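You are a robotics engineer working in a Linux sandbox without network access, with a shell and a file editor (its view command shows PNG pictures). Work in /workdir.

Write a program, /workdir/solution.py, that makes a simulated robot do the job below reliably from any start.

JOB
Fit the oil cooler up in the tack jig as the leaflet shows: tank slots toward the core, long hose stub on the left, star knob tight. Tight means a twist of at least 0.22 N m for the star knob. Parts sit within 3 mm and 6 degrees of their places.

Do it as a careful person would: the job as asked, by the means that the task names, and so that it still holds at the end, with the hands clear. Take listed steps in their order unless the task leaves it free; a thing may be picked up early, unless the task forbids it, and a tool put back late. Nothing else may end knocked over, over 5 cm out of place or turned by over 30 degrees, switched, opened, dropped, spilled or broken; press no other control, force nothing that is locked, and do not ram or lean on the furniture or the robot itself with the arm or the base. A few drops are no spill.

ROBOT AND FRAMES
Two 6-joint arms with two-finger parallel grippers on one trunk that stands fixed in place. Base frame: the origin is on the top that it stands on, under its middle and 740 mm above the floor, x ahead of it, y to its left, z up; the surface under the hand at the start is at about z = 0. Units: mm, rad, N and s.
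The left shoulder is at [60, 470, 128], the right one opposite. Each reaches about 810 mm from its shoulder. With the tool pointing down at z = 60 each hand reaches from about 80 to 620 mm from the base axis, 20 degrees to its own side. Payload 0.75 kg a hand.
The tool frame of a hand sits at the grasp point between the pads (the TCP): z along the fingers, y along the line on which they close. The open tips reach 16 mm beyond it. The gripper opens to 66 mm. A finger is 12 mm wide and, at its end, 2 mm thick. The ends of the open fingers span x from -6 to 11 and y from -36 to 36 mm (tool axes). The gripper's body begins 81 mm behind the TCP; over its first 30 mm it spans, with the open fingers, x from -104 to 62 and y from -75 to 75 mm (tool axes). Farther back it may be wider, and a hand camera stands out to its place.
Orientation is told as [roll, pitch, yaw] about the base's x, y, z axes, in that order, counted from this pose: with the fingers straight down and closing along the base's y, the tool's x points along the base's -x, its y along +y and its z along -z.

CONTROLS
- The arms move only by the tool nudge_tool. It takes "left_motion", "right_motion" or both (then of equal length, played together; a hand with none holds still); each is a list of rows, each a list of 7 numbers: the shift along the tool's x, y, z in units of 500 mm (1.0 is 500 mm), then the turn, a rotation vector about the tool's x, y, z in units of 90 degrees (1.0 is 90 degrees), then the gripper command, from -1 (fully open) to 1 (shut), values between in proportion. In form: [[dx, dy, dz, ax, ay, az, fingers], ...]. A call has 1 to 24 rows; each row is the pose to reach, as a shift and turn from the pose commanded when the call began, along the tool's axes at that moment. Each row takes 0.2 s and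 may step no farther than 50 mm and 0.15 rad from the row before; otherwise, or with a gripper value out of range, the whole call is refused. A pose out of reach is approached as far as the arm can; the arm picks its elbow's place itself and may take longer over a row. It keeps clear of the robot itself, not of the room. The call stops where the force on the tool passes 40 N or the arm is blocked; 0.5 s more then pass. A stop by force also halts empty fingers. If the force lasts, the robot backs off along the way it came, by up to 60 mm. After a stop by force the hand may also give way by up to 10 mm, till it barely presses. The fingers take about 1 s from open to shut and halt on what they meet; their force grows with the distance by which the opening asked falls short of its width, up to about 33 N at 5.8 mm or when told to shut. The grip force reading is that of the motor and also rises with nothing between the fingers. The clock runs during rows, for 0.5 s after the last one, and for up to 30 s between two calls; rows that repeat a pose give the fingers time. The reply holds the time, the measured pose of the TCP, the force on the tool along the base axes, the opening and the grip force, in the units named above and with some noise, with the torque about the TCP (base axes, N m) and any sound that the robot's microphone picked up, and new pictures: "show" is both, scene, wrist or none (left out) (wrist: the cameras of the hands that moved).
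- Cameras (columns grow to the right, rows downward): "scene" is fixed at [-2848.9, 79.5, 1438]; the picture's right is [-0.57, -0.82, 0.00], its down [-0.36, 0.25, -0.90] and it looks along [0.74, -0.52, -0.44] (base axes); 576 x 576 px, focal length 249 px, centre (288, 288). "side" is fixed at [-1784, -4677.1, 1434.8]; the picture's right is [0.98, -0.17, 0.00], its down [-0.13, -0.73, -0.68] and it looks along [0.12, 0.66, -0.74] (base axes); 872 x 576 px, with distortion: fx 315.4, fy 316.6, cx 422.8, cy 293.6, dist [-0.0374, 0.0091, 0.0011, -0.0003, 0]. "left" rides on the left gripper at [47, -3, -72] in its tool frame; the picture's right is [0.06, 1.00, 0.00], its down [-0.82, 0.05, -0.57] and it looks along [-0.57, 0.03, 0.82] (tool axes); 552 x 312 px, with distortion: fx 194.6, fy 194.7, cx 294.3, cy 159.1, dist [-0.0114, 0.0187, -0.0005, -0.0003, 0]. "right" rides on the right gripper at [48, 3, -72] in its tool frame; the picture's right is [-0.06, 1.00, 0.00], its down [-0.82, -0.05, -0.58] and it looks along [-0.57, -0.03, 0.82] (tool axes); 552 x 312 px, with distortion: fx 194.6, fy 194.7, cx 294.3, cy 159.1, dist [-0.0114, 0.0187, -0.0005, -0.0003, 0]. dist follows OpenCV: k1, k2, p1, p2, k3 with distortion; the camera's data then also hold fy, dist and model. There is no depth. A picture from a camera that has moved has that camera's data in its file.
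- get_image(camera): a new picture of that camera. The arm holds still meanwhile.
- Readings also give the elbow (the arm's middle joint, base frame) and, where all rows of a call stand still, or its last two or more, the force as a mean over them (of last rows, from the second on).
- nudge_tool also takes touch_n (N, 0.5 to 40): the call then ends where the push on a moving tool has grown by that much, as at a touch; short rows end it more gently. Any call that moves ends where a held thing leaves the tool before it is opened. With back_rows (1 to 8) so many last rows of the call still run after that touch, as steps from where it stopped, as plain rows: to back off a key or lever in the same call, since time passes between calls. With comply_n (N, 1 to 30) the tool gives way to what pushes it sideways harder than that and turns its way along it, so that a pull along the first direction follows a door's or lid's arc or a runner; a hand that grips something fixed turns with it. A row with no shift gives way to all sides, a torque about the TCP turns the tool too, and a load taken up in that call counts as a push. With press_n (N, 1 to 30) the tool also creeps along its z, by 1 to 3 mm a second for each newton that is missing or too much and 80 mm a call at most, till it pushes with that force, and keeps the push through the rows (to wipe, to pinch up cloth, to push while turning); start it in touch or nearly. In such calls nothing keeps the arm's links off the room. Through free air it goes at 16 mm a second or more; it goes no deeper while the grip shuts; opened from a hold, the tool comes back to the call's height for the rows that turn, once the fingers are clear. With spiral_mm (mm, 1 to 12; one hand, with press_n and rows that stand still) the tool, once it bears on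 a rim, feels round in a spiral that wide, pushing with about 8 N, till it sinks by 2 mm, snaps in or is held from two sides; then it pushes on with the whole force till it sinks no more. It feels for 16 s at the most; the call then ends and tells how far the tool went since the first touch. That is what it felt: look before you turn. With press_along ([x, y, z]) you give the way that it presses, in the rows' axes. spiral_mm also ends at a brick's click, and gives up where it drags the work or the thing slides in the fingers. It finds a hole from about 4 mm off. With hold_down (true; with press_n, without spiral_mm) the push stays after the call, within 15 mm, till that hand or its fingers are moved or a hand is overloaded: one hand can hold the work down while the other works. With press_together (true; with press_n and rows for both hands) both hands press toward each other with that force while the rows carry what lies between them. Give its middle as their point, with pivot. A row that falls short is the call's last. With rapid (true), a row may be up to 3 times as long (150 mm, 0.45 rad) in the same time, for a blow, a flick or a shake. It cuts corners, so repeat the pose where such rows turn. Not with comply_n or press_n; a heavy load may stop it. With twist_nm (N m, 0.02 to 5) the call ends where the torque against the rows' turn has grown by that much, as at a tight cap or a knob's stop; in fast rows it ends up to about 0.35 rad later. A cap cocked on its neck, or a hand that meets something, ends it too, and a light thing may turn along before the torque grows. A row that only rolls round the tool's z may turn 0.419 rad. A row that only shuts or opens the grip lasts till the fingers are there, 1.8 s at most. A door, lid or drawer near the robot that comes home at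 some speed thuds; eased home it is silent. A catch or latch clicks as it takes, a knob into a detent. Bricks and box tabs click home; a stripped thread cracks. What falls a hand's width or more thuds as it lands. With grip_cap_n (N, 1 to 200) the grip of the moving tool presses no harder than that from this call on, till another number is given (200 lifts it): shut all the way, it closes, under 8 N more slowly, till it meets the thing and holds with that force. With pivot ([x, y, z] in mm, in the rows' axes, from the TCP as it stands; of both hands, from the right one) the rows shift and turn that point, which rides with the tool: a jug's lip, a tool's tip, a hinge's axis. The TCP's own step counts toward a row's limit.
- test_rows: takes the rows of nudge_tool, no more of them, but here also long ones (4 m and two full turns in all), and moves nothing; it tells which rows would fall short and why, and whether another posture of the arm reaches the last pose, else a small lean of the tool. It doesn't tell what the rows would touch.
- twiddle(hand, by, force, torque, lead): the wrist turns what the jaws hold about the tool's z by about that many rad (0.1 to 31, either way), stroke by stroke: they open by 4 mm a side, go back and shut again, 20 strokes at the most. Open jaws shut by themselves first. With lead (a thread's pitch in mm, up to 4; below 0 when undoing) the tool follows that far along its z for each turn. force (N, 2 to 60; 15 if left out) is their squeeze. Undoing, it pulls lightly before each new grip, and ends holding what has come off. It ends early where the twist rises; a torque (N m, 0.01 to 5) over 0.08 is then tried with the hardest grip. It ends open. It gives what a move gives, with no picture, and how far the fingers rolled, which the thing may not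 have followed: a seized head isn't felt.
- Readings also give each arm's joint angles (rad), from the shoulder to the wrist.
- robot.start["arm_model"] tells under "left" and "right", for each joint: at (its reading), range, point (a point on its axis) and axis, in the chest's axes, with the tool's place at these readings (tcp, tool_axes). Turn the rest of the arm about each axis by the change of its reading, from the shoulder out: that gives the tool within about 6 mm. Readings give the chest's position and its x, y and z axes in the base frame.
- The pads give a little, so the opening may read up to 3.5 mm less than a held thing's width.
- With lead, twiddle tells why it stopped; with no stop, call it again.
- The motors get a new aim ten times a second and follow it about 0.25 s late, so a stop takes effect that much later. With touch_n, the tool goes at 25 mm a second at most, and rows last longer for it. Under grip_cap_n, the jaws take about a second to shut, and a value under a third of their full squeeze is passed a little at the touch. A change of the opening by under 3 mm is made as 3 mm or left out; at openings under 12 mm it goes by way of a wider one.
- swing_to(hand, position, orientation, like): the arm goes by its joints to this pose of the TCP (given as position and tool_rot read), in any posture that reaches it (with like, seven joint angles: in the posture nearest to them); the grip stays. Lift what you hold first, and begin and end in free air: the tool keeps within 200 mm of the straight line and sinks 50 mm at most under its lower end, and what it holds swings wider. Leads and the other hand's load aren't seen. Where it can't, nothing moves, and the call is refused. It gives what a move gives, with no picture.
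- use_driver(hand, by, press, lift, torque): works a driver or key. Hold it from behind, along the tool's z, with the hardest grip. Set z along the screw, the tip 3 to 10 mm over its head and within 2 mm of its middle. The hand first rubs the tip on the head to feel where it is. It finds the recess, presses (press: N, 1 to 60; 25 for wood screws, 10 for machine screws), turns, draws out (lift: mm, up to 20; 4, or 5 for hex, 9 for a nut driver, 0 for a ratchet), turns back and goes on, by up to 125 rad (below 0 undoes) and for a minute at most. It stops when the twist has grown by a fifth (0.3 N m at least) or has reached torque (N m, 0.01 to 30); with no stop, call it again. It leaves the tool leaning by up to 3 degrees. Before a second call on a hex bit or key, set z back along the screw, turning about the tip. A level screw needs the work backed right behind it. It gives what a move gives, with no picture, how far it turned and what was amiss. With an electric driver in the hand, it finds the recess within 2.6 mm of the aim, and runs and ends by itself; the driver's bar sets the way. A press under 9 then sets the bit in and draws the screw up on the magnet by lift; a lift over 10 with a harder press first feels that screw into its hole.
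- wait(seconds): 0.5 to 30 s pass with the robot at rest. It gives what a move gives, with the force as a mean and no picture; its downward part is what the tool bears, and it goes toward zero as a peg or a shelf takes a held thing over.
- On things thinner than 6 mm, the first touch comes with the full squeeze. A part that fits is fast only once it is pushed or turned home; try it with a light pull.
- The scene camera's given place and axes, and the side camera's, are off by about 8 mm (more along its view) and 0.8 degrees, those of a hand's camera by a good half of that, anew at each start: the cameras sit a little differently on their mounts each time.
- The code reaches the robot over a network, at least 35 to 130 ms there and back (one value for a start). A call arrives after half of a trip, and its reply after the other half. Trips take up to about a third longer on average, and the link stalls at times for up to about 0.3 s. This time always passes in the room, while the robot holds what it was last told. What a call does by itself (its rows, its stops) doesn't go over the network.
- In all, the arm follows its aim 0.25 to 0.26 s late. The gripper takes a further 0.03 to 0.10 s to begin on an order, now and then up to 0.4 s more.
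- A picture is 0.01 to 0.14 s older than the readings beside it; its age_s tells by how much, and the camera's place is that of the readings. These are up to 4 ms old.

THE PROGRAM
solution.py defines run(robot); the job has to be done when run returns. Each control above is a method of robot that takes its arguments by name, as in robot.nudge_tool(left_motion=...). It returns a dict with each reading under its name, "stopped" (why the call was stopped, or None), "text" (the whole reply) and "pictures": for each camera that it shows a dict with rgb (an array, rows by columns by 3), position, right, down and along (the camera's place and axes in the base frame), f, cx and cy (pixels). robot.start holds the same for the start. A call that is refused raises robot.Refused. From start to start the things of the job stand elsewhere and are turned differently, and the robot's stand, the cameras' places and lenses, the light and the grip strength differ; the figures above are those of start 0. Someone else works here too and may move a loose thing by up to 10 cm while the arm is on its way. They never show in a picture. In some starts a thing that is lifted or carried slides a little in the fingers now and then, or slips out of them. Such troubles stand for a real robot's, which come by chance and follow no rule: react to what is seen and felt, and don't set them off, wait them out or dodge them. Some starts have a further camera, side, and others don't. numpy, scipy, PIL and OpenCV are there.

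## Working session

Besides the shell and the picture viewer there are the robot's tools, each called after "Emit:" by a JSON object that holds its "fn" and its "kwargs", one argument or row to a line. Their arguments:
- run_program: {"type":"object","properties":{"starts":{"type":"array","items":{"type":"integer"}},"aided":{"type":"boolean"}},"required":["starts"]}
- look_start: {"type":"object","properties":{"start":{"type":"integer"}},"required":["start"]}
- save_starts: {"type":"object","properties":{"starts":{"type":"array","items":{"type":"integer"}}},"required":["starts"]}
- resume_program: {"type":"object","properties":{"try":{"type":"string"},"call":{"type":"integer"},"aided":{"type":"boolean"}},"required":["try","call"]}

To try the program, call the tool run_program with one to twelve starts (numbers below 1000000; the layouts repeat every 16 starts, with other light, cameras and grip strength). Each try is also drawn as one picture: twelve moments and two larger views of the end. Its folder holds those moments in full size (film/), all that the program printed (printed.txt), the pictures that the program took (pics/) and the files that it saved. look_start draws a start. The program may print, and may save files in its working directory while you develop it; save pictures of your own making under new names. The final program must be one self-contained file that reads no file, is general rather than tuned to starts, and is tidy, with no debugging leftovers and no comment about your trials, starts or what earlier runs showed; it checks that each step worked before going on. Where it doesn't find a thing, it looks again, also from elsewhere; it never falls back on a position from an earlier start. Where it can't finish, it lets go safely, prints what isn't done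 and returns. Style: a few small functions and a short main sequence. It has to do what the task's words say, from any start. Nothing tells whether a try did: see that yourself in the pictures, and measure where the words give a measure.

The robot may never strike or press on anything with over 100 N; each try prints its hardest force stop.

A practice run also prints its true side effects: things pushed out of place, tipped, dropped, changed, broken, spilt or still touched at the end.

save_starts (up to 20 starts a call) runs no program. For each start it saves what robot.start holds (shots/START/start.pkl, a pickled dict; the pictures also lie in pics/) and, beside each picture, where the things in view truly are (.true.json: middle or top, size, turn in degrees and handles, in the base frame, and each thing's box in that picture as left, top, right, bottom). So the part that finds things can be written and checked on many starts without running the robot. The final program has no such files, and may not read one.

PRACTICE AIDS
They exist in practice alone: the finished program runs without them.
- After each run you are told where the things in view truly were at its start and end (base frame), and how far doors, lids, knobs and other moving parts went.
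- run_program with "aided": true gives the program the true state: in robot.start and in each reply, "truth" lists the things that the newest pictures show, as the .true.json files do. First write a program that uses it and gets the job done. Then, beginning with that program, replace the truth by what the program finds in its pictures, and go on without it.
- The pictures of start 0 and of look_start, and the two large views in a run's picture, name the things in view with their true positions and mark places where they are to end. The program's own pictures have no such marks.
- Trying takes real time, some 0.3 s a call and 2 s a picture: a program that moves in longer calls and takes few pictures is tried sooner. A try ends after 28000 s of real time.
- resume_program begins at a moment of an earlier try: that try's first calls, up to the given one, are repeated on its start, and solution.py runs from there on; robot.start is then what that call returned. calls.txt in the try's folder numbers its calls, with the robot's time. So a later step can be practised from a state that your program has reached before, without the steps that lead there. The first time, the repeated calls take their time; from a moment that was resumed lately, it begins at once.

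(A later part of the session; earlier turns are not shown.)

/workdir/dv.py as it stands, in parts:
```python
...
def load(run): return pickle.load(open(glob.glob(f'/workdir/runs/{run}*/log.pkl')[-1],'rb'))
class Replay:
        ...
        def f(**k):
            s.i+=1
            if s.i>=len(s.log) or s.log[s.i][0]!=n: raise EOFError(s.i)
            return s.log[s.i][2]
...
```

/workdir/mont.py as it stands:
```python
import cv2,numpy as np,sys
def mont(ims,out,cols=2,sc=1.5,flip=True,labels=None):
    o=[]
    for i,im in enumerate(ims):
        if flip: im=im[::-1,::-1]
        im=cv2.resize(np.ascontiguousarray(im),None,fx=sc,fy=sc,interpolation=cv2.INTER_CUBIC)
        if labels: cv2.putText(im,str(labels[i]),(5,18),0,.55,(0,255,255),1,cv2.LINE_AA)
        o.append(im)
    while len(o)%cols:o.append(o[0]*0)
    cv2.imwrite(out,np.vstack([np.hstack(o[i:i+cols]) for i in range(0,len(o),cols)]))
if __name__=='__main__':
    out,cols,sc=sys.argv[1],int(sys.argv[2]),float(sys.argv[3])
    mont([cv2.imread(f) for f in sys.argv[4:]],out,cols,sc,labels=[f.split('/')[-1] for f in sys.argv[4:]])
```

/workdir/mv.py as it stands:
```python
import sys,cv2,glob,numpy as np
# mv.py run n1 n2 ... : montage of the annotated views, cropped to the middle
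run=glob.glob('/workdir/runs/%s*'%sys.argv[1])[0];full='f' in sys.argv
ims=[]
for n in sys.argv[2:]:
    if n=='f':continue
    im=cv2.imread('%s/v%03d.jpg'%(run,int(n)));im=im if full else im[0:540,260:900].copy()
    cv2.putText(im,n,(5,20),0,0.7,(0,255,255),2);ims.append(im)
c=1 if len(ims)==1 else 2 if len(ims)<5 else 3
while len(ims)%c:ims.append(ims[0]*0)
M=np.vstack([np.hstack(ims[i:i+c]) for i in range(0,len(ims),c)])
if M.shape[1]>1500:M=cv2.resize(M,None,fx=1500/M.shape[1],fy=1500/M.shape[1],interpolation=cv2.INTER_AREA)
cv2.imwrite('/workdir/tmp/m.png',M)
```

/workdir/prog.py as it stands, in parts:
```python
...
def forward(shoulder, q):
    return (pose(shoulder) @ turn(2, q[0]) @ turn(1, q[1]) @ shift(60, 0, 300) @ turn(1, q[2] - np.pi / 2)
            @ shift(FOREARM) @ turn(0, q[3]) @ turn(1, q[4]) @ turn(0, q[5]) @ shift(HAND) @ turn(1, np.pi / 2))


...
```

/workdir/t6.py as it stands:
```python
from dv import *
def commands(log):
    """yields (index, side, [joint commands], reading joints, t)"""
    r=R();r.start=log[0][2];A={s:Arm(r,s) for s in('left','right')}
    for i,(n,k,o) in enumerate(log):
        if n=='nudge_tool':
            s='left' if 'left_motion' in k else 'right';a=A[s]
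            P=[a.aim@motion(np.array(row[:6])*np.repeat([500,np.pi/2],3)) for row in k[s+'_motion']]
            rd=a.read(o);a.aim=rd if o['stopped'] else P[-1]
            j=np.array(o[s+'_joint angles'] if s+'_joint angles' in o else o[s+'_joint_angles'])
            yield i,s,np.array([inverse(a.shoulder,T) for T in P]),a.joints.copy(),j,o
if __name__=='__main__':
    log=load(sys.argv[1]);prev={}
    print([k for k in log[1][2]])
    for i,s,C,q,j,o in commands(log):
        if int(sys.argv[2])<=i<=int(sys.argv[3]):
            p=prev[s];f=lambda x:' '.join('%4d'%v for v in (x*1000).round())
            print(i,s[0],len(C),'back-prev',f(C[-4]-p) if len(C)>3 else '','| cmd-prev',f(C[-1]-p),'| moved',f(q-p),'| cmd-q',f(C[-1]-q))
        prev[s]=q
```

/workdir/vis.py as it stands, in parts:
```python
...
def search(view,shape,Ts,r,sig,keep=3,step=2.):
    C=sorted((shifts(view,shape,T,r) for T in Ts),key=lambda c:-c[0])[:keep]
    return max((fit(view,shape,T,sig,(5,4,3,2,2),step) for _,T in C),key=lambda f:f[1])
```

```bash
cd /workdir && grep -v tighten runs/015_start5/notes.txt | sed -n '/^#23[0-9]/,$p' | cut -c1-260 | head -120
```

```text
#231   held q 0.72 0.72 57 [ 0.1 -0.1  0.  -0.2 -0.1 -0. ] w 17.40 scene q 0.65 531 [-1.8  0.2 -0.  -0.   0.2  0. ] EST stub [1.5 0.2 1.4]
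#231 align long hose stub [ 0.4  0.2 -0.6 -0.1 -0.2  0.1] trim [ 0. -6. -2. -6.  2.  0.]
#234   held q 0.72 0.73 59 [-0.8  0.  -0.7  0.1 -0.1 -0. ] w 17.60 scene q 0.62 491 [-1.5 -0.9  0.3 -0.5  0.1 -0. ] EST stub [0.6 0.6 0.5]
#234 SEATED long hose stub [-1.5 -0.5  0.5 -0.6  0.   0. ] ('slotted tank', [249.0, 148.0, 54.0], 90.0)
#238 FINAL long hose stub q 0.60 [-0.1 -0.2  0.2 -0.5  0.3  0. ] ('long hose stub', [250.0, 148.0, 112.0], 53.0)
#238 PLAN short boss right 21.26 tilt 0 [248.53 -45.6   90.  ]
#242 spot short boss right q 0.08 66 moved [ 4.1 -0.2 -0.5 -0.   0.  -0. ] at [ 197.15 -212.41   -0.47] ('short threaded boss', [233.0, -270.0, 12.0], 88.0)
#242 TROUBLE the short boss is not where it was seen
#279 found short boss 0.82 [ 236. -268.]
#279 found strap 0.70 [508.  34.]
#279 found star knob 0.53 [ 368. -330.]
#279 PLAN short boss right 22.80 tilt 0 [248.53 -45.6   90.  ]
#282 spot short boss right q 0.69 66 moved [ 2.  -0.  -0.6  0.   0.  -0. ] at [ 235.34 -269.08   -0.56] ('short threaded boss', [233.0, -270.0, 12.0], 88.0)
#282   err [-1.5  1.2 -1.  -0.2 -0.2 -0.1] trim [ 1.  5. -6.  1.  9. -1.]
#284   down err [-0.6  1.9 -0.4 -0.2  0.2  0.1]
#285   width 24.70 26
#287   held q 0.16 0.43 49 [ 1.4 -1.9  1.9  1.1 -0.9 -0. ] w 24.70 scene q 0.51 603 [-1.1  1.  -0.6  0.3  0.1 -0. ] EST boss [0.7 0.6 2. ]
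#289   held q 0.52 0.52 47 [-0.2 -0.2 -0.5  0.1 -0.2  0. ] w 24.70 scene q 0.51 533 [-1.5  0.9 -0.6  0.4 -0.  -0.1] EST boss [ 0.3 -0.4  1.3]
#289 align short boss [-0.5 -0.2 -0.7 -0.3 -0.3  0.4] trim [ 1.  3. -7.  2.  6.  2.]
#292   held q 0.49 0.48 47 [-0.1 -0.1 -0.5  0.1 -1.  -0. ] w 24.80 scene q 0.46 504 [-0.   1.1 -0.7  0.5 -0.  -0. ] EST boss [ 1.  -0.6  0.7]
#292 SEATED short boss [ 0.3  0.7  0.8  0.4 -0.9  0. ] ('short threaded boss', [248.0, -47.0, 102.0], 119.0)
#296 FINAL short boss q 0.41 [ 0.3  0.6  1.   0.5 -0.8  0. ] ('short threaded boss', [247.0, -47.0, 102.0], 119.0)
#296 PLAN strap left 78.39 tilt 28 [424.88  52.93   0.  ]
#300 spot strap left q 0.88 168 moved [-1.8  2.   1.   0.1 -0.1  0.4] at [506.26  34.71   1.01] ('hold-down strap', [505.0, 30.0, 5.0], -80.0)
#300   err [ 1.3 -3.8  3.6  0.2  0.6  0.5] trim [  1. -19.  17.   2.  -8.  -5.]
#302 spot strap left q 0.86 167 moved [-0.   0.3 -0.1  0.  -0.1  0. ] at [506.18  34.97   0.89] ('hold-down strap', [505.0, 30.0, 5.0], -80.0)
#302   err [ 1.1  0.3  0.3 -0.1 -0.1  0.3] trim [  2. -16.   8.  -2.  -5.  -5.]
#304   down err [-2.6 -0.6 -2.4 -0.  -0.1 -0.1]
#305   width 25.90 26
#308   held q 0.68 0.69 147 [ 1.3 -0.6  3.6  0.2 -7.   0.6] w 25.70
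#313 PLAN strap left 25.35 tilt 0 [282.88  52.37  98.  ]
#316 spot strap left q 0.80 182 moved [ 0.3 -0.8  0.9 -0.   0.4 -0.5] at [424.01  52.63   0.93] ('hold-down strap', [422.0, 48.0, 5.0], 134.0)
#316   err [ 0.9  0.1  1.9 -0.   0.8 -0.4] trim [  1. -15.   3.  -5.  -2.   4.]
#318   down err [-1.9 -0.7 -4.6  0.5  0.1 -0. ]
#318 TROUBLE the fingers do not get down beside the strap
#355 found strap 0.77 [424.  52.]
#355 found star knob 0.53 [ 368. -330.]
#355 PLAN strap left 25.57 tilt 0 [282.88  52.37  98.  ]
#358 spot strap left q 0.80 182 moved [-0.6 -1.8  0.9  0.   0.4  0.4] at [423.88  52.63   0.9 ] ('hold-down strap', [422.0, 48.0, 5.0], 134.0)
#358   err [ 0.2 -2.4 -1.8  0.3  0.4  0.5] trim [  1. -13.   5.  -5.  -3.   3.]
#360 spot strap left q 0.80 182 moved [-0.1 -0.1 -0.1 -0.   0.2  0. ] at [423.92  52.78   0.85] ('hold-down strap', [422.0, 48.0, 5.0], 134.0)
#360   err [ 0.9 -0.2  0.6  0.2  0.2  0.1] trim [  2. -12.   1.  -5.   2.   3.]
#362   down err [-0.4 -0.3 -2.1 -0.1  0.1  0.2]
#363   width 25.70 26
#366   held q 0.66 0.66 157 [-0.3 -0.   0.4 -0.  -0.3  0.1] w 25.70 scene q 0.52 778 [-0.4  2.2  0.1  0.3  0.3  0.1] EST strap [-0.  -0.2 -0.1]
#368   held q 0.66 0.66 157 [ 0.  -0.  -0.1 -0.   0.   0. ] w 25.70 scene q 0.51 719 [-0.6  2.2  0.1  0.3  0.3  0.1] EST strap [-0.7 -0.6  0.3]
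#368 align strap [ 0.9  0.4 -2.2  0.3 -0.3  0. ] trim [  2. -16.   3. -12.  -3.   0.]
#370   held q 0.64 0.64 157 [-0.  -0.   0.  -0.1  0.   0. ] w 25.70 scene q 0.50 751 [-0.6  2.2  0.   0.3  0.4  0.1] EST strap [-1.1 -0.7 -0.3]
#370 align strap [-0.6  0.3  2.2 -0.2 -0.   0. ] trim [  2. -12.   2. -11.  -4.   1.]
#374   held q 0.60 0.61 156 [-0.   0.   0.   0.1 -0.2  0.1] w 25.70 scene q 0.50 677 [0.1 1.9 0.3 0.2 0.1 0.1] EST strap [-0.2 -0.1 -0.1]
#374 SEATED strap [ 0.3 -0.2 -0.1 -0.3  0.1 -0.1] ('hold-down strap', [282.0, 50.0, 103.0], -90.0)
#378 FINAL strap q 0.70 [-0.1  0.2 -0.1 -0.4  0.1 -0.1] ('hold-down strap', [281.0, 50.0, 103.0], -90.0)
#378 PLAN star knob right 44.65 tilt 0 [155.35 -68.12   0.  ]
#382 spot star knob right q 0.51 91 moved [-2.5 -0.7  0.3  0.  -0.   0.9] at [ 365.99 -331.04    0.27] ('star knob', [365.0, -333.0, 14.0], -93.0)
#382   err [-2.2  2.7  0.8 -0.6  0.1  1.3] trim [ 1.  3. -7. -9.  6.  1.]
#384 spot star knob right q 0.49 92 moved [ 0.   0.   0.2  0.  -0.   0.2] at [ 366.   -330.98    0.51] ('star knob', [365.0, -333.0, 14.0], -93.0)
#384   err [-0.1  0.3 -0.5 -0.2 -0.   0.3] trim [  2.   3.  -7. -13.   5.   2.]
#386   down err [-1.9  1.5 -0.1 -0.2  0.1 -0.4]
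#387   width 36.80 38
#390   held q 0.47 0.48 74 [ 0.4  0.8 -0.8 -0.5  0.2  0.1] w 36.80
#395 PLAN star knob left 16.03 tilt 0 [291.88  52.41 115.5 ]
#399 spot star knob left q 0.62 95 moved [ 3.6  1.  -0.6 -0.   0.1  0.6] at [155.53 -64.44  -0.63] ('star knob', [153.0, -68.0, 14.0], -119.0)
#399   err [-3.4  2.3 -0.4  0.   0.1  0.5] trim [  1. -14.   7. -11.  -6.   0.]
#401 spot star knob left q 0.61 94 moved [ 0.1  0.2  0.2  0.   0.  -0.3] at [155.42 -64.31  -0.46] ('star knob', [153.0, -68.0, 14.0], -119.0)
#401   err [-0.  -1.4  5.5  0.1  0.3 -0.2] trim [  2. -17.  -3. -11.   3.   1.]
#403 spot star knob left q 0.62 95 moved [ 0.  -0.1  0.1  0.   0.   0. ] at [155.53 -64.37  -0.34] ('star knob', [153.0, -68.0, 14.0], -119.0)
#403   err [ 1.1 -0.5 -3.2 -0.   0.   0.3] trim [  2. -10.  -4. -11.  -0.  -3.]
#406   down err [ 0.2  1.2 -0.8 -0.3 -0.1 -0.1]
#407   width 36.80 38
#409   held q 0.54 0.56 77 [ 0.6 -0.7  0.5  0.3 -0.6 -0.4] w 36.80 scene q 0.55 452 [-0.8 -0.  -1.2  0.1  0.  -0. ] EST knob [1.2 0.4 2. ]
#411   held q 0.55 0.56 77 [ 0.2 -0.1  0.  -0.  -0.5 -0.4] w 36.80 scene q 0.54 432 [-1.2 -0.  -1.7  0.2  0.1  0. ] EST knob [1.3 0.9 2.6]
#411 align star knob [ 0.4 -0.6  0.6  0.  -0.5 -0.6] trim [ 1. -9. -3. -6.  1. -3.]
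#414   held q 0.50 0.53 78 [ 1.  -0.1  1.5  0.2 -1.1 -0.2] w 36.90 scene q 0.51 418 [-1.3  0.  -1.2  0.1  0.1  0.1] EST knob [ 1.8 -0.2  1.8]
#414 SEATED star knob [-0.1 -2.8  8.9 -0.6 -0.4 -0.1] ('star knob', [293.0, 48.0, 136.0], -91.0)
#416   held q 0.51 0.53 78 [ 0.2  0.   0.3  0.1 -0.2 -0.3] w 36.90 scene q 0.54 413 [-1.1  0.  -1.4  0.1  0.1 -0.1] EST knob [ 1.6 -0.   3. ]
#416 align star knob [ 0.6  0.4  1.2 -0.1 -0.2 -0.3] trim [ 2. -7. -4. -7.  2. -3.]
#419   held q 0.53 0.56 76 [ 1.   0.1 -0.1  0.1 -3.   0.3] w 36.90 scene q 0.51 398 [-1.4 -0.  -1.2  0.1  0.  -0. ] EST knob [ 1.5 -0.2  2.7]
#419 SEATED star knob [-2.2 -0.9  8.8 -0.8 -1.9  0.1] ('star knob', [291.0, 46.0, 135.0], -90.0)
#421   held q 0.50 0.50 76 [ 0.3  0.   0.1  0.1 -0.8  0.2] w 36.90 scene q 0.52 391 [-1.1  0.1 -1.1  0.1 -0.   0.1] EST knob [ 1.8 -0.7  2.2]
#421 align star knob [ 1.1 -0.1  0.5  0.1 -0.7  0.3] trim [ 2. -5. -6. -8.  3.  1.]
#423   held q 0.53 0.54 75 [ 0.3  0.1  0.1  0.1 -0.6  0.2] w 36.90 scene q 0.52 389 [-1.3  0.  -1.1  0.   0.  -0. ] EST knob [ 1.2 -0.3  2.3]
#423 align star knob [-0.5 -0.7  0.5  0.  -0.6  0.4] trim [ 1. -6. -4. -8.  3.  2.]
#426   held q 0.58 0.60 78 [ 0.4  0.2 -0.2 -0.2 -0.8 -0.5] w 36.80 scene q 0.49 375 [-1.3 -0.1 -1.1  0.  -0.  -0.1] EST knob [1.8 0.3 2.3]
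#426 SEATED star knob [ 1.9  0.7  2.4 -0.4 -0.5 -0.8] ('star knob', [290.0, 50.0, 129.0], -92.0)
#428   held q 0.56 0.60 81 [ 0.  -0.  -4.9 -0.1 -0.4 -0.5] w 36.80 scene q 0.51 404 [-1.3 -0.1 -1.1  0.1  0.1 -0.1] EST knob [2.3 0.3 3. ]
#428 align star knob [ 3.3  0.9 -4.3  0.5 -1.3 -0.4] trim [ -0.  -7.   1.  -8. -17.   2.]
#430   held q 0.64 0.65 80 [ 0.2 -0.1 -0.9 -0.1 -1.7 -0.2] w 36.80 scene q 0.53 385 [-1.4 -0.1 -1.1  0.1  0.  -0. ] EST knob [2.1 0.1 2.1]
#430 align star knob [-4.  -1.5  1.7 -0.6 -0.7 -0.1] trim [ 1. -7.  5. -8. -6.  3.]
#432   held q 0.62 0.62 78 [-0.2  0.  -0.3 -0.1 -0.1 -0.1] w 36.70 scene q 0.55 381 [-1.4  0.  -1.2  0.1  0.1 -0. ] EST knob [2.  0.2 1.8]
#432 align star knob [-1.2  1.7  1.5  0.1  0.1 -0.4] trim [ 2. -6.  6. -4. -8.  0.]
#434   held q 0.60 0.60 78 [-0.   0.  -0.1 -0.  -0.1  0. ] w 36.70 scene q 0.55 367 [-1.4 -0.1 -1.4  0.1 -0.  -0.1] EST knob [1.6 0.  2. ]
#434 align star knob [ 1.4  0.4  0.6 -0.3 -0.  -0.1] trim [ 2. -1.  0. -6. -6. -1.]
#436   held q 0.56 0.57 80 [ 0.8 -0.1 -3.   0.1 -0.5  0.2] w 36.70 scene q 0.53 375 [-1.3 -0.2 -1.2  0.2  0.  -0. ] EST knob [ 2.3 -0.   2.6]
#436 align star knob [ 2.3  0.6 -4.7  0.5 -1.   0.3] trim [  2.  -2.  -0.  -6. -11.   2.]
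#438   held q 0.56 0.58 80 [ 0.1 -0.  -0.   0.1 -0.5  0.2] w 36.70 scene q 0.54 362 [-1.4 -0.3 -1.1  0.   0.  -0.1] EST knob [2.1 0.  2.2]
#438 SEATED star knob [ 1.2  0.5  2.2 -0.1 -0.5  0.2] ('star knob', [290.0, 49.0, 129.0], -89.0)
#440   held q 0.60 0.63 79 [ 0.6 -0.  -0.2  0.1 -1.6  0.5] w 36.70 scene q 0.52 372 [-1.4 -0.2 -1.2  0.1 -0.1 -0. ] EST knob [1.4 0.3 1.8]
#440 align star knob [-2.4 -2.   1.6 -0.3 -0.9  0.4] trim [ 2. -3.  5. -6. -4.  1.]
#442   held q 0.63 0.66 81 [ 0.9 -0.1  0.3 -0.  -3.   0.3] w 36.70 scene q 0.51 386 [-1.5 -0.4 -1.1  0.   0.  -0. ] EST knob [1.5 0.6 2.3]
#442 align star knob [-1.   1.3  1.2 -0.2 -2.7  0.2] trim [ 4. -1.  4. -5.  1.  2.]
#444   held q 0.66 0.66 81 [ 0.2  0.   0.5 -0.1  0.5  0. ] w 36.70 scene q 0.55 367 [-1.4 -0.3 -0.8  0.1 -0.  -0.1] EST knob [2.3 0.6 2.2]
#444 align star knob [ 2.3  0.3 -4.   0.   0.2 -0.1] trim [ 3. -2. -6. -5.  5. -2.]
#446   held q 0.50 0.59 83 [ 0.1 -0.2 -4.8  0.4 -6.1  2. ] w 36.70 scene q 0.57 369 [-1.5  0.1 -1.1  0.1 -0.  -0. ] EST knob [ 2.  -0.1  1.7]
#446 align star knob [ 2.3 -0.2 -3.1  0.6 -6.6  2.1] trim [ 2. -1. -3. -6. -8. -0.]
#448   held q 0.59 0.65 81 [ 2.  -0.  -1.3  0.  -6.4  0.2] w 36.70 scene q 0.57 383 [-1.7 -0.3 -0.9  0.1  0.  -0. ] EST knob [ 1.9 -0.   2. ]
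#448 align star knob [ 0.1 -0.4  0.1 -0.2 -6.   0.5] trim [ 3. -1. -2. -7. -2.  4.]
#450   held q 0.58 0.65 80 [ 1.9 -0.   1.4  0.1 -0.3  0.3] w 36.50 scene q 0.53 396 [-1.9 -0.5 -0.7  0.  -0.  -0.1] EST knob [1.4 0.3 1.6]
#450 SEATED star knob [1.4 0.9 1.6 0.1 0.  0.1] ('star knob', [290.0, 50.0, 129.0], -88.0)
#452    [452 nudge_tool] stopped in row 7 (left hand): the torque grew by the amount asked; the commanded pose is now the measured one ['stopped in row 7 (left hand): the torque grew by the amount asked; the commanded pose is now the measured one']
#477 turned 2.12 True twist -0.10 w 0.00 [287.74  48.85 156.3 ] ('hold-down strap', [284.0, 46.0, 103.0], -91.0)
#482    [482 nudge_tool] stopped in row 7 (left hand): the torque grew by the amount asked; the commanded pose is now the measured one ['stopped in row 7 (left hand): the torque grew by the amount asked; the commanded pose is now the measured one']
#507 turned 4.36 True twist 0.04 w 37.40 [290.67  60.01 144.77] ('star knob', [291.0, 49.0, 130.0], -32.0)
#512    [512 nudge_tool] stopped in row 5 (left hand): the torque grew by the amount asked; the commanded pose is now the measured one ['stopped in row 5 (left hand): the torque grew by the amount asked; the commanded pose is now the measured one']
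#537 turned 6.19 True twist 0.00 w 36.30 [293.52  62.73 145.9 ] ('star knob', [296.0, 49.0, 129.0], -138.0)
#542    [542 nudge_tool] stopped in row 3 (left hand): the torque grew by the amount asked; the commanded pose is now the measured one ['stopped in row 3 (left hand): the torque grew by the amount asked; the commanded pose is now the measured one']
#567 turned 7.57 True twist 0.07 w 26.80 [293.28  60.7  149.15] ('star knob', [295.0, 44.0, 129.0], 144.0)
#572    [572 nudge_tool] stopped in row 6 (left hand): the held thing left the tool; the commanded pose is now the measured one ['stopped in row 6 (left hand): the held thing left the tool; the commanded pose is now the measured one']
#597 turned 9.61 True twist 0.01 w 0.00 [282.69  49.61 156.06] ('hold-down strap', [285.0, 45.0, 103.0], -91.0)
#602    [602 nudge_tool] stopped in row 10 (left hand): the held thing left the tool; the commanded pose is now the measured one ['stopped in row 10 (left hand): the held thing left the tool; the commanded pose is now the measured one']
#627 turned 12.59 True twist -0.05 w 0.00 [299.29  57.48 159.18] ('star knob', [297.0, 40.0, 128.0], -11.0)
```

```bash
cd /workdir && cat dv.py; cat runs/015_start5/printed.txt | tail -30
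```

```text
import sys;sys.path.insert(0,'/workdir')
from prog import *
import pickle,time,json,glob
from mont import mont
np.set_printoptions(suppress=True,linewidth=200,precision=2)
class R:pass
def drawn(view,items,sc=2,box=None,mask=True):
    im=view.image.clip(0,255).astype(np.uint8)[...,::-1].copy()
    if mask: im[view.free==0]=im[view.free==0]//2+np.uint8([50,0,0])
    im=cv2.resize(im,None,fx=sc,fy=sc,interpolation=cv2.INTER_CUBIC)
    for k,it in enumerate(items):
        _,uv,_,_=view.visible(it[0],it[1],it[2] if len(it)>2 else Shape())
        for u in (uv+.5)*sc-.5: cv2.circle(im,(int(u[0]*16),int(u[1]*16)),12,[(0,255,0),(255,0,255),(255,255,0),(0,255,255)][k%4],-1,cv2.LINE_8,4)
    if box is not None: im=im[int(box[2]*sc):int(box[3]*sc),int(box[0]*sc):int(box[1]*sc)]
    return im
NAMES={'small core':'core','hold-down strap':'strap','foot plate':'foot plate','slotted tank':'tank','tank lid':'lid','long hose stub':'hose stub','short threaded boss':'boss','star knob':'star knob'}
def things(s):
    D={}
    for ss in (s%16,):
      for f in glob.glob(f'/workdir/shots/{ss}/pics/*.true.json'):
        for t in json.load(open(f))['things']: D[(t['name'],*t['centre'])]=t
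    return list(D.values())
def truth(s):
    return [(NAMES[t['name']],shift(*t['centre'][:2])@turn(2,np.radians(t['yaw']+90*(t['name']=='hold-down strap')))) for t in things(s) if t['name'] in NAMES]
def load(run): return pickle.load(open(glob.glob(f'/workdir/runs/{run}*/log.pkl')[-1],'rb'))
class Replay:
    def __init__(s,run): s.log=load(run);s.start=s.log[0][2];s.i=0;s.Refused=Exception
    def __getattr__(s,n):
        def f(**k):
            s.i+=1
            if s.i>=len(s.log) or s.log[s.i][0]!=n: raise EOFError(s.i)
            return s.log[s.i][2]
        return f
def logged_truth(log):
    D={}
    for n,k,o in log:
        t=o.get('truth') or []
        for t in (t['things'] if isinstance(t,dict) else t):
            if t['name'] in NAMES: D[(t['name'],*t['centre'])]=t
    return [(NAMES[t['name']],shift(*t['centre'][:2])@turn(2,np.radians(t['yaw']+90*(t['name']=='hold-down strap')))) for t in D.values()]
Looking again, as the short boss is not where it was seen.
Looking again, as the fingers do not get down beside the strap.
Looking again, as the star knob does not get tight.
Looking again, as no hand can take the star knob.
Looking again, as no hand can take the star knob.
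Looking again, as no hand can take the star knob.
Looking again, as no hand can take the star knob.
Looking again, as no hand can take the star knob.
Not done: star knob.
t None calls 1090 cpu 178
```

```bash
cd /workdir && cat > t9.py <<'EOF'
from dv import *
from t6 import commands
log=load(sys.argv[1])
for i,s,C,q,j,o in commands(log):
    if int(sys.argv[2])<=i<=int(sys.argv[3]):
        sh=np.array([60,470*(1 if s=='left' else -1),128.])
        T=forward(sh,C[-1]);f=lambda x:' '.join('%4d'%v for v in (x*1000).round())
        kn=[(t['name'][-5:],t['centre'],t['yaw']) for t in (o.get('truth') or []) if t['name'] in sys.argv[4:]]
        print(i,s[0],len(C),'cmd',T[:3,3].round(1),'pos',o[s+'_position'],'cmd-q',f(C[-1]-q),'q6 %.2f'%q[5],'F',o[s+'_ft_force'],'M',o[s+'_wrist_torque'],'w',o[s+'_grip_width'],'S' if o['stopped'] else '',*kn)
EOF
python3 t9.py 015_start5 446 484 'star knob'
```

```text
447 l 9 cmd [291.2  54.6 157.6] pos [289.8, 54.3, 163.6] cmd-q    7   11    4  -12   -4    9 q6 0.65 F [-0.9, 0.4, 5.2] M [0.21, 0.11, -0.04] w 36.7  (' knob', [290.0, 47.0, 135.0], -89.0)
449 l 6 cmd [292.3  58.8 147.3] pos [290.7, 58.4, 156.7] cmd-q    3   14   12   -6  -18    2 q6 0.78 F [-3.1, 4.5, 12.8] M [0.3, 0.15, -0.15] w 36.5  (' knob', [290.0, 50.0, 129.0], -88.0)
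451 l 1 cmd [292.4  54.3 149.6] pos [290.6, 58.0, 156.2] cmd-q    0   17    1  -12  -20    2 q6 0.78 F [-6.4, 11.8, 10.2] M [0.26, 0.24, -0.15] w 36.7  (' knob', [290.0, 50.0, 129.0], -88.0)
452 l 9 cmd [292.4  54.3 149.6] pos [274.1, 53.9, 159.2] cmd-q   25   27   -2    8  -41  691 q6 1.91 F [-10.2, 7.5, 5.8] M [0.28, 0.11, 0.0] w 4.8 S (' knob', [294.0, 45.0, 129.0], -113.0)
453 l 2 cmd [292.4  54.3 149.6] pos [282.5, 47.2, 160.1] cmd-q   24   21   -2   10   13    0 q6 1.95 F [-8.1, 3.6, 11.7] M [0.12, 0.06, -0.05] w 0.0  (' knob', [294.0, 45.0, 129.0], -92.0)
454 l 2 cmd [292.4  54.3 149.6] pos [283.4, 47.1, 160.1] cmd-q   23   20   -1   11   14    0 q6 1.99 F [-8.2, 3.3, 11.6] M [0.07, 0.04, 0.0] w 0.0  (' knob', [294.0, 45.0, 129.0], -92.0)
455 l 2 cmd [292.4  54.3 149.6] pos [283.6, 46.8, 160.1] cmd-q   23   18    2    9   12    5 q6 2.02 F [-7.8, 5.1, 12.4] M [0.02, 0.14, 0.0] w 0.0  (' knob', [294.0, 45.0, 129.0], -91.0)
456 l 2 cmd [292.4  54.3 149.6] pos [283.9, 46.8, 160.1] cmd-q   22   17    2   10   12    0 q6 2.07 F [-10.3, 7.5, 10.8] M [-0.09, -0.11, 0.09] w 0.0  (' knob', [294.0, 45.0, 130.0], -90.0)
457 l 2 cmd [292.4  54.3 149.6] pos [284.1, 46.6, 159.9] cmd-q   23   17    3    7   13   10 q6 2.10 F [-6.6, 5.0, 12.2] M [0.06, 0.14, -0.02] w 0.0  (' knob', [294.0, 45.0, 130.0], -90.0)
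458 l 2 cmd [292.4  54.3 149.6] pos [285.1, 46.5, 159.8] cmd-q   21   16    2    9   17    2 q6 2.15 F [-5.7, 3.2, 10.7] M [0.05, 0.06, -0.01] w 0.0  (' knob', [294.0, 45.0, 130.0], -90.0)
459 l 2 cmd [292.4  54.3 149.6] pos [285.6, 46.6, 159.6] cmd-q   20   15    3    8   16   -3 q6 2.19 F [-7.1, 3.7, 10.1] M [-0.05, 0.03, -0.03] w 0.0  (' knob', [294.0, 45.0, 130.0], -90.0)
460 l 2 cmd [292.4  54.3 149.6] pos [286.4, 46.9, 159.2] cmd-q   19   13    6    7   13    5 q6 2.22 F [-5.1, 2.0, 9.7] M [-0.01, 0.19, -0.03] w 0.0  (' knob', [294.0, 45.0, 129.0], -89.0)
461 l 2 cmd [292.4  54.3 149.6] pos [286.6, 46.9, 158.9] cmd-q   18   13    4    8   16    0 q6 2.27 F [-5.3, 1.3, 9.1] M [0.03, 0.12, -0.06] w 0.0  (' knob', [294.0, 45.0, 129.0], -88.0)
462 l 2 cmd [292.4  54.3 149.6] pos [286.7, 46.9, 158.9] cmd-q   18   12    7    8   12    2 q6 2.31 F [-7.1, 3.4, 8.3] M [-0.16, -0.11, 0.01] w 0.0  (' knob', [294.0, 45.0, 129.0], -88.0)
463 l 2 cmd [292.4  54.3 149.6] pos [286.9, 46.8, 158.8] cmd-q   18   10    9    6   10   11 q6 2.34 F [-7.7, 3.8, 9.3] M [-0.14, 0.06, 0.0] w 0.0  (' knob', [294.0, 45.0, 129.0], -88.0)
464 l 2 cmd [292.4  54.3 149.6] pos [286.8, 46.8, 158.8] cmd-q   18   10    9    7    9   15 q6 2.37 F [-4.7, -0.3, 9.8] M [-0.01, 0.19, -0.04] w 0.0  (' knob', [294.0, 45.0, 129.0], -88.0)
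465 l 2 cmd [292.4  54.3 149.6] pos [286.9, 46.7, 158.8] cmd-q   19   10   10    4   10   12 q6 2.42 F [-7.0, 3.1, 10.8] M [-0.11, 0.05, -0.01] w 0.0  (' knob', [294.0, 45.0, 129.0], -88.0)
466 l 2 cmd [292.4  54.3 149.6] pos [287.0, 46.6, 158.9] cmd-q   18   11    8    5   12   17 q6 2.45 F [-4.9, 2.1, 10.1] M [0.04, 0.18, -0.09] w 0.0  (' knob', [294.0, 45.0, 129.0], -88.0)
467 l 2 cmd [292.4  54.3 149.6] pos [287.2, 46.5, 158.9] cmd-q   19   10   10    3   11   11 q6 2.50 F [-6.1, 3.6, 9.8] M [-0.09, 0.0, 0.01] w 0.0  (' knob', [294.0, 45.0, 129.0], -87.0)
468 l 2 cmd [292.4  54.3 149.6] pos [287.3, 46.4, 158.9] cmd-q   18   10   10    5   12   13 q6 2.54 F [-6.2, 1.7, 10.7] M [0.04, 0.22, -0.05] w 0.0  (' knob', [294.0, 45.0, 129.0], -87.0)
469 l 2 cmd [292.4  54.3 149.6] pos [287.3, 46.3, 159.0] cmd-q   18   10    9    7   12    8 q6 2.58 F [-5.8, 0.3, 8.8] M [-0.13, -0.03, -0.02] w 0.0  (' knob', [294.0, 45.0, 129.0], -87.0)
470 l 2 cmd [292.4  54.3 149.6] pos [287.4, 46.1, 158.9] cmd-q   19   10    9    5   14   17 q6 2.61 F [-3.8, -1.2, 10.6] M [-0.01, 0.18, -0.07] w 0.0  (' knob', [294.0, 45.0, 129.0], -87.0)
471 l 2 cmd [292.4  54.3 149.6] pos [287.4, 46.1, 159.0] cmd-q   18   10   10    7   13   12 q6 2.66 F [-3.3, -0.5, 9.7] M [-0.07, 0.11, 0.0] w 0.0  (' knob', [294.0, 45.0, 129.0], -87.0)
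472 l 2 cmd [292.4  54.3 149.6] pos [287.4, 46.0, 159.0] cmd-q   19   10    9    5   15    9 q6 2.70 F [-4.6, -1.8, 9.7] M [-0.04, 0.0, -0.02] w 0.0  (' knob', [294.0, 45.0, 129.0], -87.0)
473 l 2 cmd [292.4  54.3 149.6] pos [287.5, 46.0, 159.1] cmd-q   19   10    9    5   16   11 q6 2.74 F [-4.7, -0.5, 11.0] M [0.07, 0.19, -0.12] w 0.0  (' knob', [294.0, 45.0, 129.0], -87.0)
474 l 2 cmd [292.4  54.3 149.6] pos [287.5, 45.9, 159.1] cmd-q   19   10    9    6   16    5 q6 2.78 F [-5.8, 0.7, 9.3] M [0.01, 0.03, -0.03] w 0.0  (' knob', [294.0, 45.0, 129.0], -87.0)
475 l 2 cmd [292.4  54.3 149.6] pos [287.6, 45.9, 159.2] cmd-q   18   10    9    9   16    5 q6 2.82 F [-3.5, -3.5, 10.4] M [-0.02, 0.19, -0.05] w 0.0  (' knob', [294.0, 45.0, 129.0], -87.0)
476 l 2 cmd [292.4  54.3 149.6] pos [287.6, 45.8, 159.2] cmd-q   18   10    8    8   17   12 q6 2.86 F [-4.1, -0.6, 10.5] M [-0.05, 0.19, -0.01] w 0.0  (' knob', [294.0, 45.0, 129.0], -87.0)
477 l 2 cmd [292.4  54.3 149.6] pos [287.6, 45.8, 159.2] cmd-q   18   10    9    9   17    6 q6 2.90 F [-3.0, -2.5, 11.9] M [0.06, 0.11, -0.1] w 0.0  (' knob', [294.0, 45.0, 129.0], -87.0)
478 l 1 cmd [292.4  54.3 149.2] pos [287.6, 45.8, 159.2] cmd-q   18   10   10    8   15    0 q6 2.90 F [-3.7, -2.0, 11.4] M [-0.01, 0.11, -0.09] w 0.0  (' knob', [294.0, 45.0, 129.0], -87.0)
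479 l 5 cmd [292.4  54.3 149.2] pos [279.4, 37.1, 168.9] cmd-q   42   22   17   16   29   -8 q6 2.91 F [-5.8, -5.9, 14.7] M [-0.09, -0.19, 0.0] w 54.3  (' knob', [294.0, 46.0, 130.0], -89.0)
480 l 15 cmd [292.4  54.3 149.2] pos [300.3, 54.4, 149.3] cmd-q  -10   -6    6   -6   13   -4 q6 -2.33 F [0.7, -0.7, 1.0] M [0.02, 0.07, 0.02] w 57.7  (' knob', [294.0, 46.0, 129.0], 78.0)
481 l 5 cmd [292.4  54.3 149.2] pos [295.2, 51.8, 149.1] cmd-q    1   -6    5   -4   12    2 q6 -2.34 F [-0.9, -1.1, 3.2] M [0.04, -0.08, -0.01] w 36.9  (' knob', [294.0, 46.0, 129.0], 86.0)
482 l 23 cmd [292.4  54.3 149.2] pos [284.8, 53.5, 146.0] cmd-q   13   -2   -4   -1  -11 3680 q6 -1.08 F [-0.7, 2.3, 1.4] M [0.1, -0.02, -0.11] w 37.4 S (' knob', [287.0, 47.0, 130.0], 33.0)
483 l 2 cmd [292.4  54.3 149.2] pos [284.8, 53.5, 146.2] cmd-q   13   -1   -5    1  -10   25 q6 -1.07 F [-5.5, 5.8, 1.4] M [0.16, 0.08, 0.06] w 37.4  (' knob', [287.0, 47.0, 130.0], 32.0)
484 l 2 cmd [292.4  54.3 149.2] pos [284.6, 53.7, 146.1] cmd-q   11   -2   -5    4  -12   26 q6 -1.03 F [-5.7, 6.5, 4.0] M [0.18, 0.04, 0.07] w 37.4  (' knob', [287.0, 47.0, 130.0], 30.0)
```

```bash
cd /workdir && python3 mv.py 015_start5 411 414 426 438 450 409
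```

```text
(no output)
```

View /workdir/tmp/m.png

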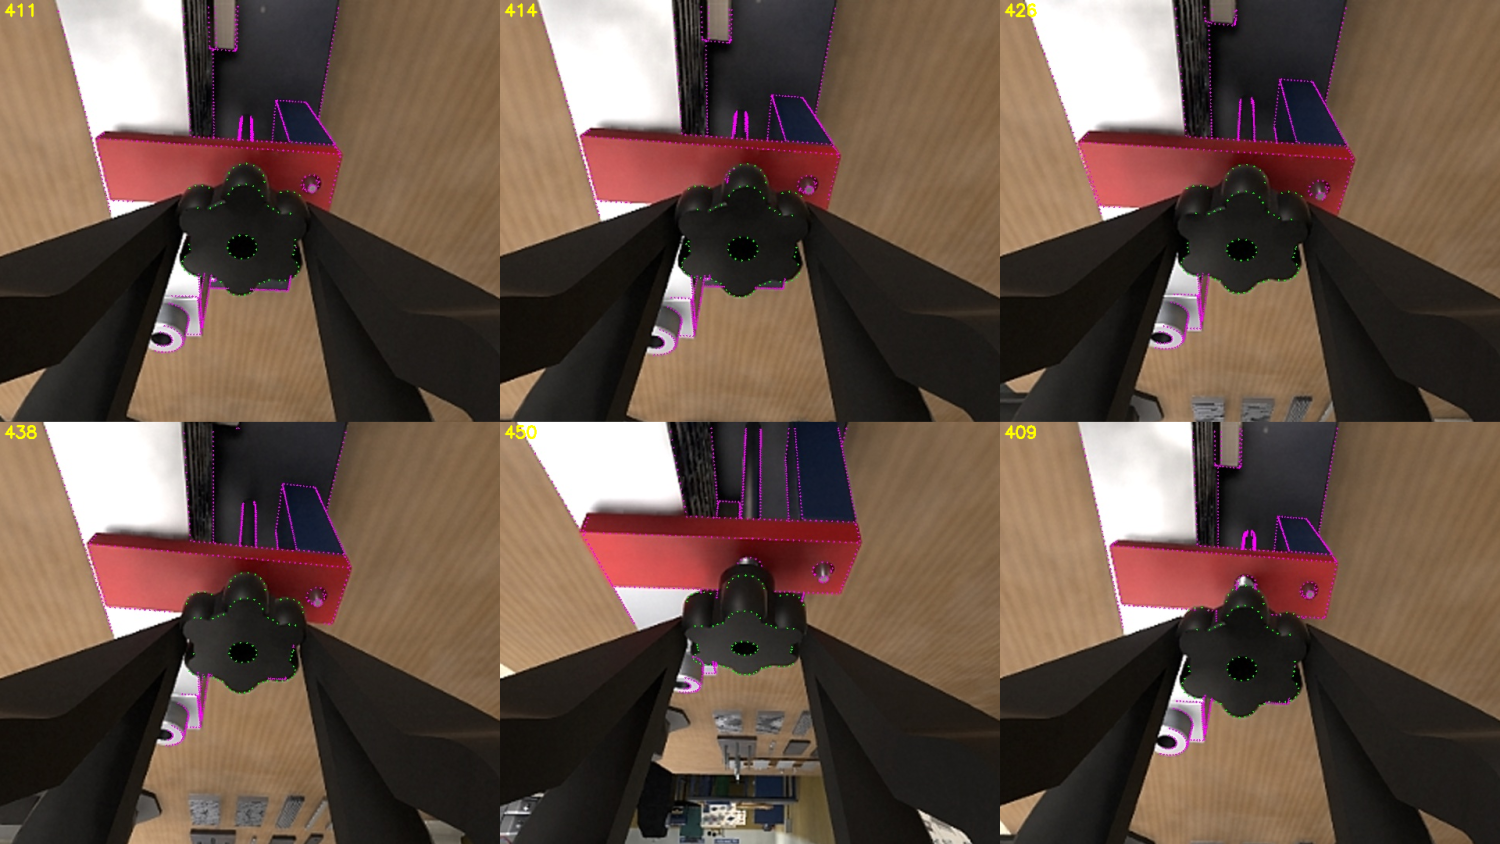

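```bash
cd /workdir && cat > est.py <<'EOF'
import glob,re,sys,numpy as np,collections
np.set_printoptions(suppress=True,precision=1,linewidth=200)
for run in sorted(sum([glob.glob('/workdir/runs/%s*'%a) for a in sys.argv[1:]],[])):
    D=collections.OrderedDict();side=''
    for l in open(run+'/notes.txt'):
        m=re.search(r'PLAN .* (left|right) ',l)
        if m: side=m[1][0]
        m=re.search(r'EST (\w+) \[(.*?)\]',l)
        if m:
            e=np.array(m[2].split(),float)
            if abs(e).max()<6: D.setdefault(m[1]+':'+side,[]).append(e)
    print(run[-10:],*['%s%s'%(k,np.median(v,0)) for k,v in D.items()])
EOF
python3 est.py 012 013 015; grep -h "mount\|cal " runs/015_*/notes.txt | cut -c1-330
```

```text
012_start1
013_start1
15_start10 plate:l[ 0.2 -0.7  0.4] plate:r[-0.3  0.5  0.4] core:l[-0.8 -0.5 -0.2] tank:l[-3.6 -0.1 -2.5] tank:r[-0.3  0.7  0.4] lid:l[-0.9  0.8 -0.6] stub:l[1.1 0.2 0.9] boss:r[-0.1  0.5  0.7] strap:l[ 0.2 -0.4  0.2] knob:l[ 1.3 -0.3  1.2]
015_start2 plate:l[ 0.  -0.2  0.9] plate:r[0.2 0.8 0.2] core:l[-0.6 -0.1 -0.2] tank:l[-0.1 -0.2 -0.2] tank:r[ 0.2  0.2 -0.3] lid:l[-0.7 -0.3 -1.2] stub:l[ 1.2 -0.1  1.2] boss:r[-0.6 -0.2  0.2]
015_start4 plate:l[ 0.6 -0.2  0.9] plate:r[0.2 0.7 0.1] core:l[-0.6 -0.1  0.2] tank:l[ 1.1 -0.1  0.2] tank:r[-0.6  0.   0.3] lid:l[3.  1.1 3.3] lid:r[-1.6 -0.1 -0.6] stub:l[2.1 0.3 1.3] boss:r[-0.4 -0.4  0.3]
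015_start5 plate:l[ 0.  -0.8  0.5] plate:r[0.5 0.3 0.4] core:l[-1.1 -0.4 -1. ] tank:l[-0.3  0.  -0.2] tank:r[-0.5  0.  -0.4] lid:l[-0.1  0.6 -0.4] lid:r[-0.7  0.4 -1.1] stub:l[1.1 0.8 1.4] boss:r[ 0.7 -0.4  1.3] strap:l[-0.4 -0.4 -0.1] knob:l[1.8 0.1 2.2]
015_start6 plate:l[ 0.7 -0.6  0.9] plate:r[-0.4  0.3 -0.2] core:l[-0.5 -0.5 -0.2] tank:l[-0.3 -0.4 -0.4] tank:r[-0.8  0.4 -0.2] lid:l[-1.   0.2 -1.6] stub:l[ 1.2 -0.5  1.6] boss:r[0.3 0.2 0.6]
015_start7 plate:l[-0.4 -0.3  0. ] plate:r[0.1 0.4 0. ] core:l[-1.1  0.2 -0.6] tank:l[-0.3 -0.6  0.3] tank:r[-0.4  1.   0.3]
#20 mount left 0.92 [-1.46  1.16  1.3  -0.    0.01  0.  ]
#38 mount right 0.93 [ 1.25 -1.98  0.67  0.   -0.    0.  ]
#38 cal [199.81 100.27] -0.27 [1.5 0.1 2.  0.4 0.8 1.1 0.9 1.4 1.2 1.3 1.2 1.3] [array([ 16.,  -9.,   8., -40., -23., -29.]), array([-30., -18.,  19.,  56.,  32., -19.])] [-0.08  0.02  0.02  0.15  0.83 -0.05] [-0.38 -0.08 -0.02 -0.92  3.94 -0.04]
#38 cal [199.14  98.62] -0.50 [1.4 0.4 2.2 0.7 0.6 0.8 1.8 1.6 1.6 2.3 1.3 1.2 1.  1.3 1.9 0.9 1.4 0.8 2.4] [array([  7.,  -6.,   5., -36., -23., -34.]), array([-37., -14.,  14.,  64.,  41., -22.])] [ 0.23 -0.04  0.07 -0.36 -1.6   0.06] [-0.07 -0.39 -0.01 -5.16  1.02  0.21]
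#707    [707 nudge_tool] stopped in row 22 (left hand): the torque grew by the amount asked; the commanded pose is now the measured one ['stopped in row 22 (left hand): the torque grew by the amount asked; the commanded pose is now the measured one']
#20 mount left 0.92 [-4.1  -0.59  3.17 -0.01  0.   -0.01]
#38 mount right 0.92 [-2.68  3.13  1.16 -0.    0.   -0.01]
#38 cal [249.24  50.37] 0.69 [1.1 0.3 1.4 0.1 1.  1.1 1.3 1.6 1.1 1.6 2.2 1.5] [array([ 23.,  -8.,  10., -35.,   6.,  -7.]), array([ 23.,  12., -11., -35., -31.,  13.])] [-0.16 -0.15  0.04 -2.22  1.59 -0.06] [-0.04  0.01 -0.    0.25  0.23 -0.02]
#38 cal [250.4   50.87] 0.77 [1.1 0.3 1.6 0.4 1.1 0.4 1.1 1.1 0.6 0.8 1.1 0.6 1.1 0.8 1.  0.9 0.6 0.9 0.5] [array([ 25.,  -9.,  12., -32.,   5.,  -7.]), array([ 25.,   8.,  -2., -41., -39.,  15.])] [ 0.11 -0.11  0.03 -1.7  -1.29 -0.19] [-0.36 -0.04  0.02 -0.91  3.7   0.4 ]
#20 mount left 0.86 [ 1.14 -2.87 -0.93 -0.    0.    0.01]
#38 mount right 0.93 [-4.13  1.86  4.36 -0.01 -0.   -0.  ]
#38 cal [245.59  49.05] 0.29 [1.  0.2 0.4 0.3 0.5 0.8 1.4 2.3 1.6 1.1 1.1 1.3] [array([ 16.,  -7.,  12., -33.,  12.,  -2.]), array([-3., -9., 11.,  7.,  0., -4.])] [-0.08 -0.12  0.04 -1.2   0.92 -0.08] [-0.18  0.04 -0.03  0.87  1.45 -0.12]
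#38 cal [245.76  49.13] 0.35 [1.  0.2 0.4 0.2 1.7 0.4 0.8 0.5 0.7 1.  0.6 0.3 0.6 0.7 1.1 1.6 0.7 0.4 0.9 0.5] [array([ 16.,  -9.,  14., -32.,   9.,  -1.]), array([ -1., -10.,  13.,   4.,  -1.,  -3.])] [0.01 0.   0.01 0.46 0.04 0.07] [-0.18 -0.03 -0.01 -0.45  1.51 -0.05]
#20 mount left 0.92 [ 3.89 -2.77 -2.22 -0.01  0.   -0.  ]
#38 mount right 0.87 [-5.69 -1.79  0.17  0.   -0.01  0.01]
#38 cal [249.37  51.94] 0.24 [1.4 0.7 1.5 0.3 1.3 0.4 1.2 1.2 0.7 0.8 1.4 1.5] [array([-7.,  2., -1., 35.,  7., 45.]), array([ -8.,   2.,  -1.,  35., -13.,  46.])] [-0.23 -0.4   0.06 -5.43  2.55  0.06] [ 0.27 -0.   -0.02 -0.18 -2.89  0.08]
#38 cal [249.88  52.24] 0.22 [1.5 0.6 1.5 0.2 0.9 0.9 1.3 0.7 0.3 0.7 1.  1.  1.  1.  0.7 0.6 0.7 1.  0.3 0.2] [array([-7., -1.,  3., 37.,  4., 46.]), array([ -7.,  -1.,   5.,  33., -19.,  47.])] [-0.21 -0.28  0.08 -3.62  2.36  0.16] [-0.02  0.01 -0.   -0.28  0.33  0.23]
#452    [452 nudge_tool] stopped in row 7 (left hand): the torque grew by the amount asked; the commanded pose is now the measured one ['stopped in row 7 (left hand): the torque grew by the amount asked; the commanded pose is now the measured one']
#482    [482 nudge_tool] stopped in row 7 (left hand): the torque grew by the amount asked; the commanded pose is now the measured one ['stopped in row 7 (left hand): the torque grew by the amount asked; the commanded pose is now the measured one']
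#512    [512 nudge_tool] stopped in row 5 (left hand): the torque grew by the amount asked; the commanded pose is now the measured one ['stopped in row 5 (left hand): the torque grew by the amount asked; the commanded pose is now the measured one']
#542    [542 nudge_tool] stopped in row 3 (left hand): the torque grew by the amount asked; the commanded pose is now the measured one ['stopped in row 3 (left hand): the torque grew by the amount asked; the commanded pose is now the measured one']
#662    [662 nudge_tool] stopped in row 3 (left hand): the torque grew by the amount asked; the commanded pose is now the measured one ['stopped in row 3 (left hand): the torque grew by the amount asked; the commanded pose is now the measured one']
#692    [692 nudge_tool] stopped in row 3 (left hand): the torque grew by the amount asked; the commanded pose is now the measured one ['stopped in row 3 (left hand): the torque grew by the amount asked; the commanded pose is now the measured one']
#722    [722 nudge_tool] stopped in row 3 (left hand): the torque grew by the amount asked; the commanded pose is now the measured one ['stopped in row 3 (left hand): the torque grew by the amount asked; the commanded pose is now the measured one']
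#782    [782 nudge_tool] stopped in row 3 (left hand): the torque grew by the amount asked; the commanded pose is now the measured one ['stopped in row 3 (left hand): the torque grew by the amount asked; the commanded pose is now the measured one']
#842    [842 nudge_tool] stopped in row 3 (left hand): the torque grew by the amount asked; the commanded pose is now the measured one ['stopped in row 3 (left hand): the torque grew by the amount asked; the commanded pose is now the measured one']
#20 mount left 0.87 [ 1.03  2.39 -2.94  0.   -0.    0.01]
#38 mount right 0.90 [-3.9  -4.43 -4.48 -0.   -0.01 -0.01]
#38 cal [247.37  48.97] 0.37 [1.9 0.2 1.  0.5 1.9 1.  1.6 1.1 0.7 0.6 1.2 0.8] [array([ 21.,  -8.,  10., -43.,  12., -55.]), array([ 13.,   2.,   6., -28.,  -4., -26.])] [-0.19 -0.02  0.02 -0.26  1.82 -0.2 ] [-0.32 -0.25  0.05 -3.54  3.2  -0.06]
#38 cal [247.5   49.41] 0.39 [1.9 0.2 1.1 0.4 1.2 0.4 1.1 1.1 0.4 0.9 0.9 0.4 1.  1.  0.7 0.8 0.4 0.9 0.4 0.4] [array([ 21.,  -9.,  12., -42.,  11., -56.]), array([ 13.,   2.,   7., -28.,  -7., -26.])] [ 0.07 -0.06  0.04 -0.51 -0.77 -0.37] [-0.25 -0.16 -0.   -2.82  2.37 -0.16]
#20 mount left 0.93 [ 4.29 -4.65 -5.27  0.    0.   -0.  ]
#38 mount right 0.92 [-5.9   0.94 -0.34 -0.01 -0.    0.01]
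#38 cal [244.18  49.1 ] 0.44 [1.6 0.6 2.1 0.4 1.9 1.7 0.7 1.  0.9 1.4 1.2 1.4] [array([ 13.,  -5.,  12., -20.,  22., -52.]), array([ 7., -0., 13., -3., -7., 81.])] [-0.36  0.31 -0.04  4.53  3.58 -0.27] [-0.26 -0.18  0.02 -2.5   2.58  0.47]
#38 cal [243.86  50.  ] 0.48 [1.7 0.2 2.1 0.6 1.1 1.  1.8 1.2 0.6 1.3 0.7 0.6 0.8 1.  0.8 0.7 0.5 0.3 0.7 1. ] [array([ 15.,  -2.,  10., -20.,  28., -53.]), array([  9.,   1.,  12.,  -4., -10.,  83.])] [ 0.08  0.01  0.03  0.64 -0.86 -0.22] [-0.51  0.05  0.01  0.36  5.41  0.62]
```

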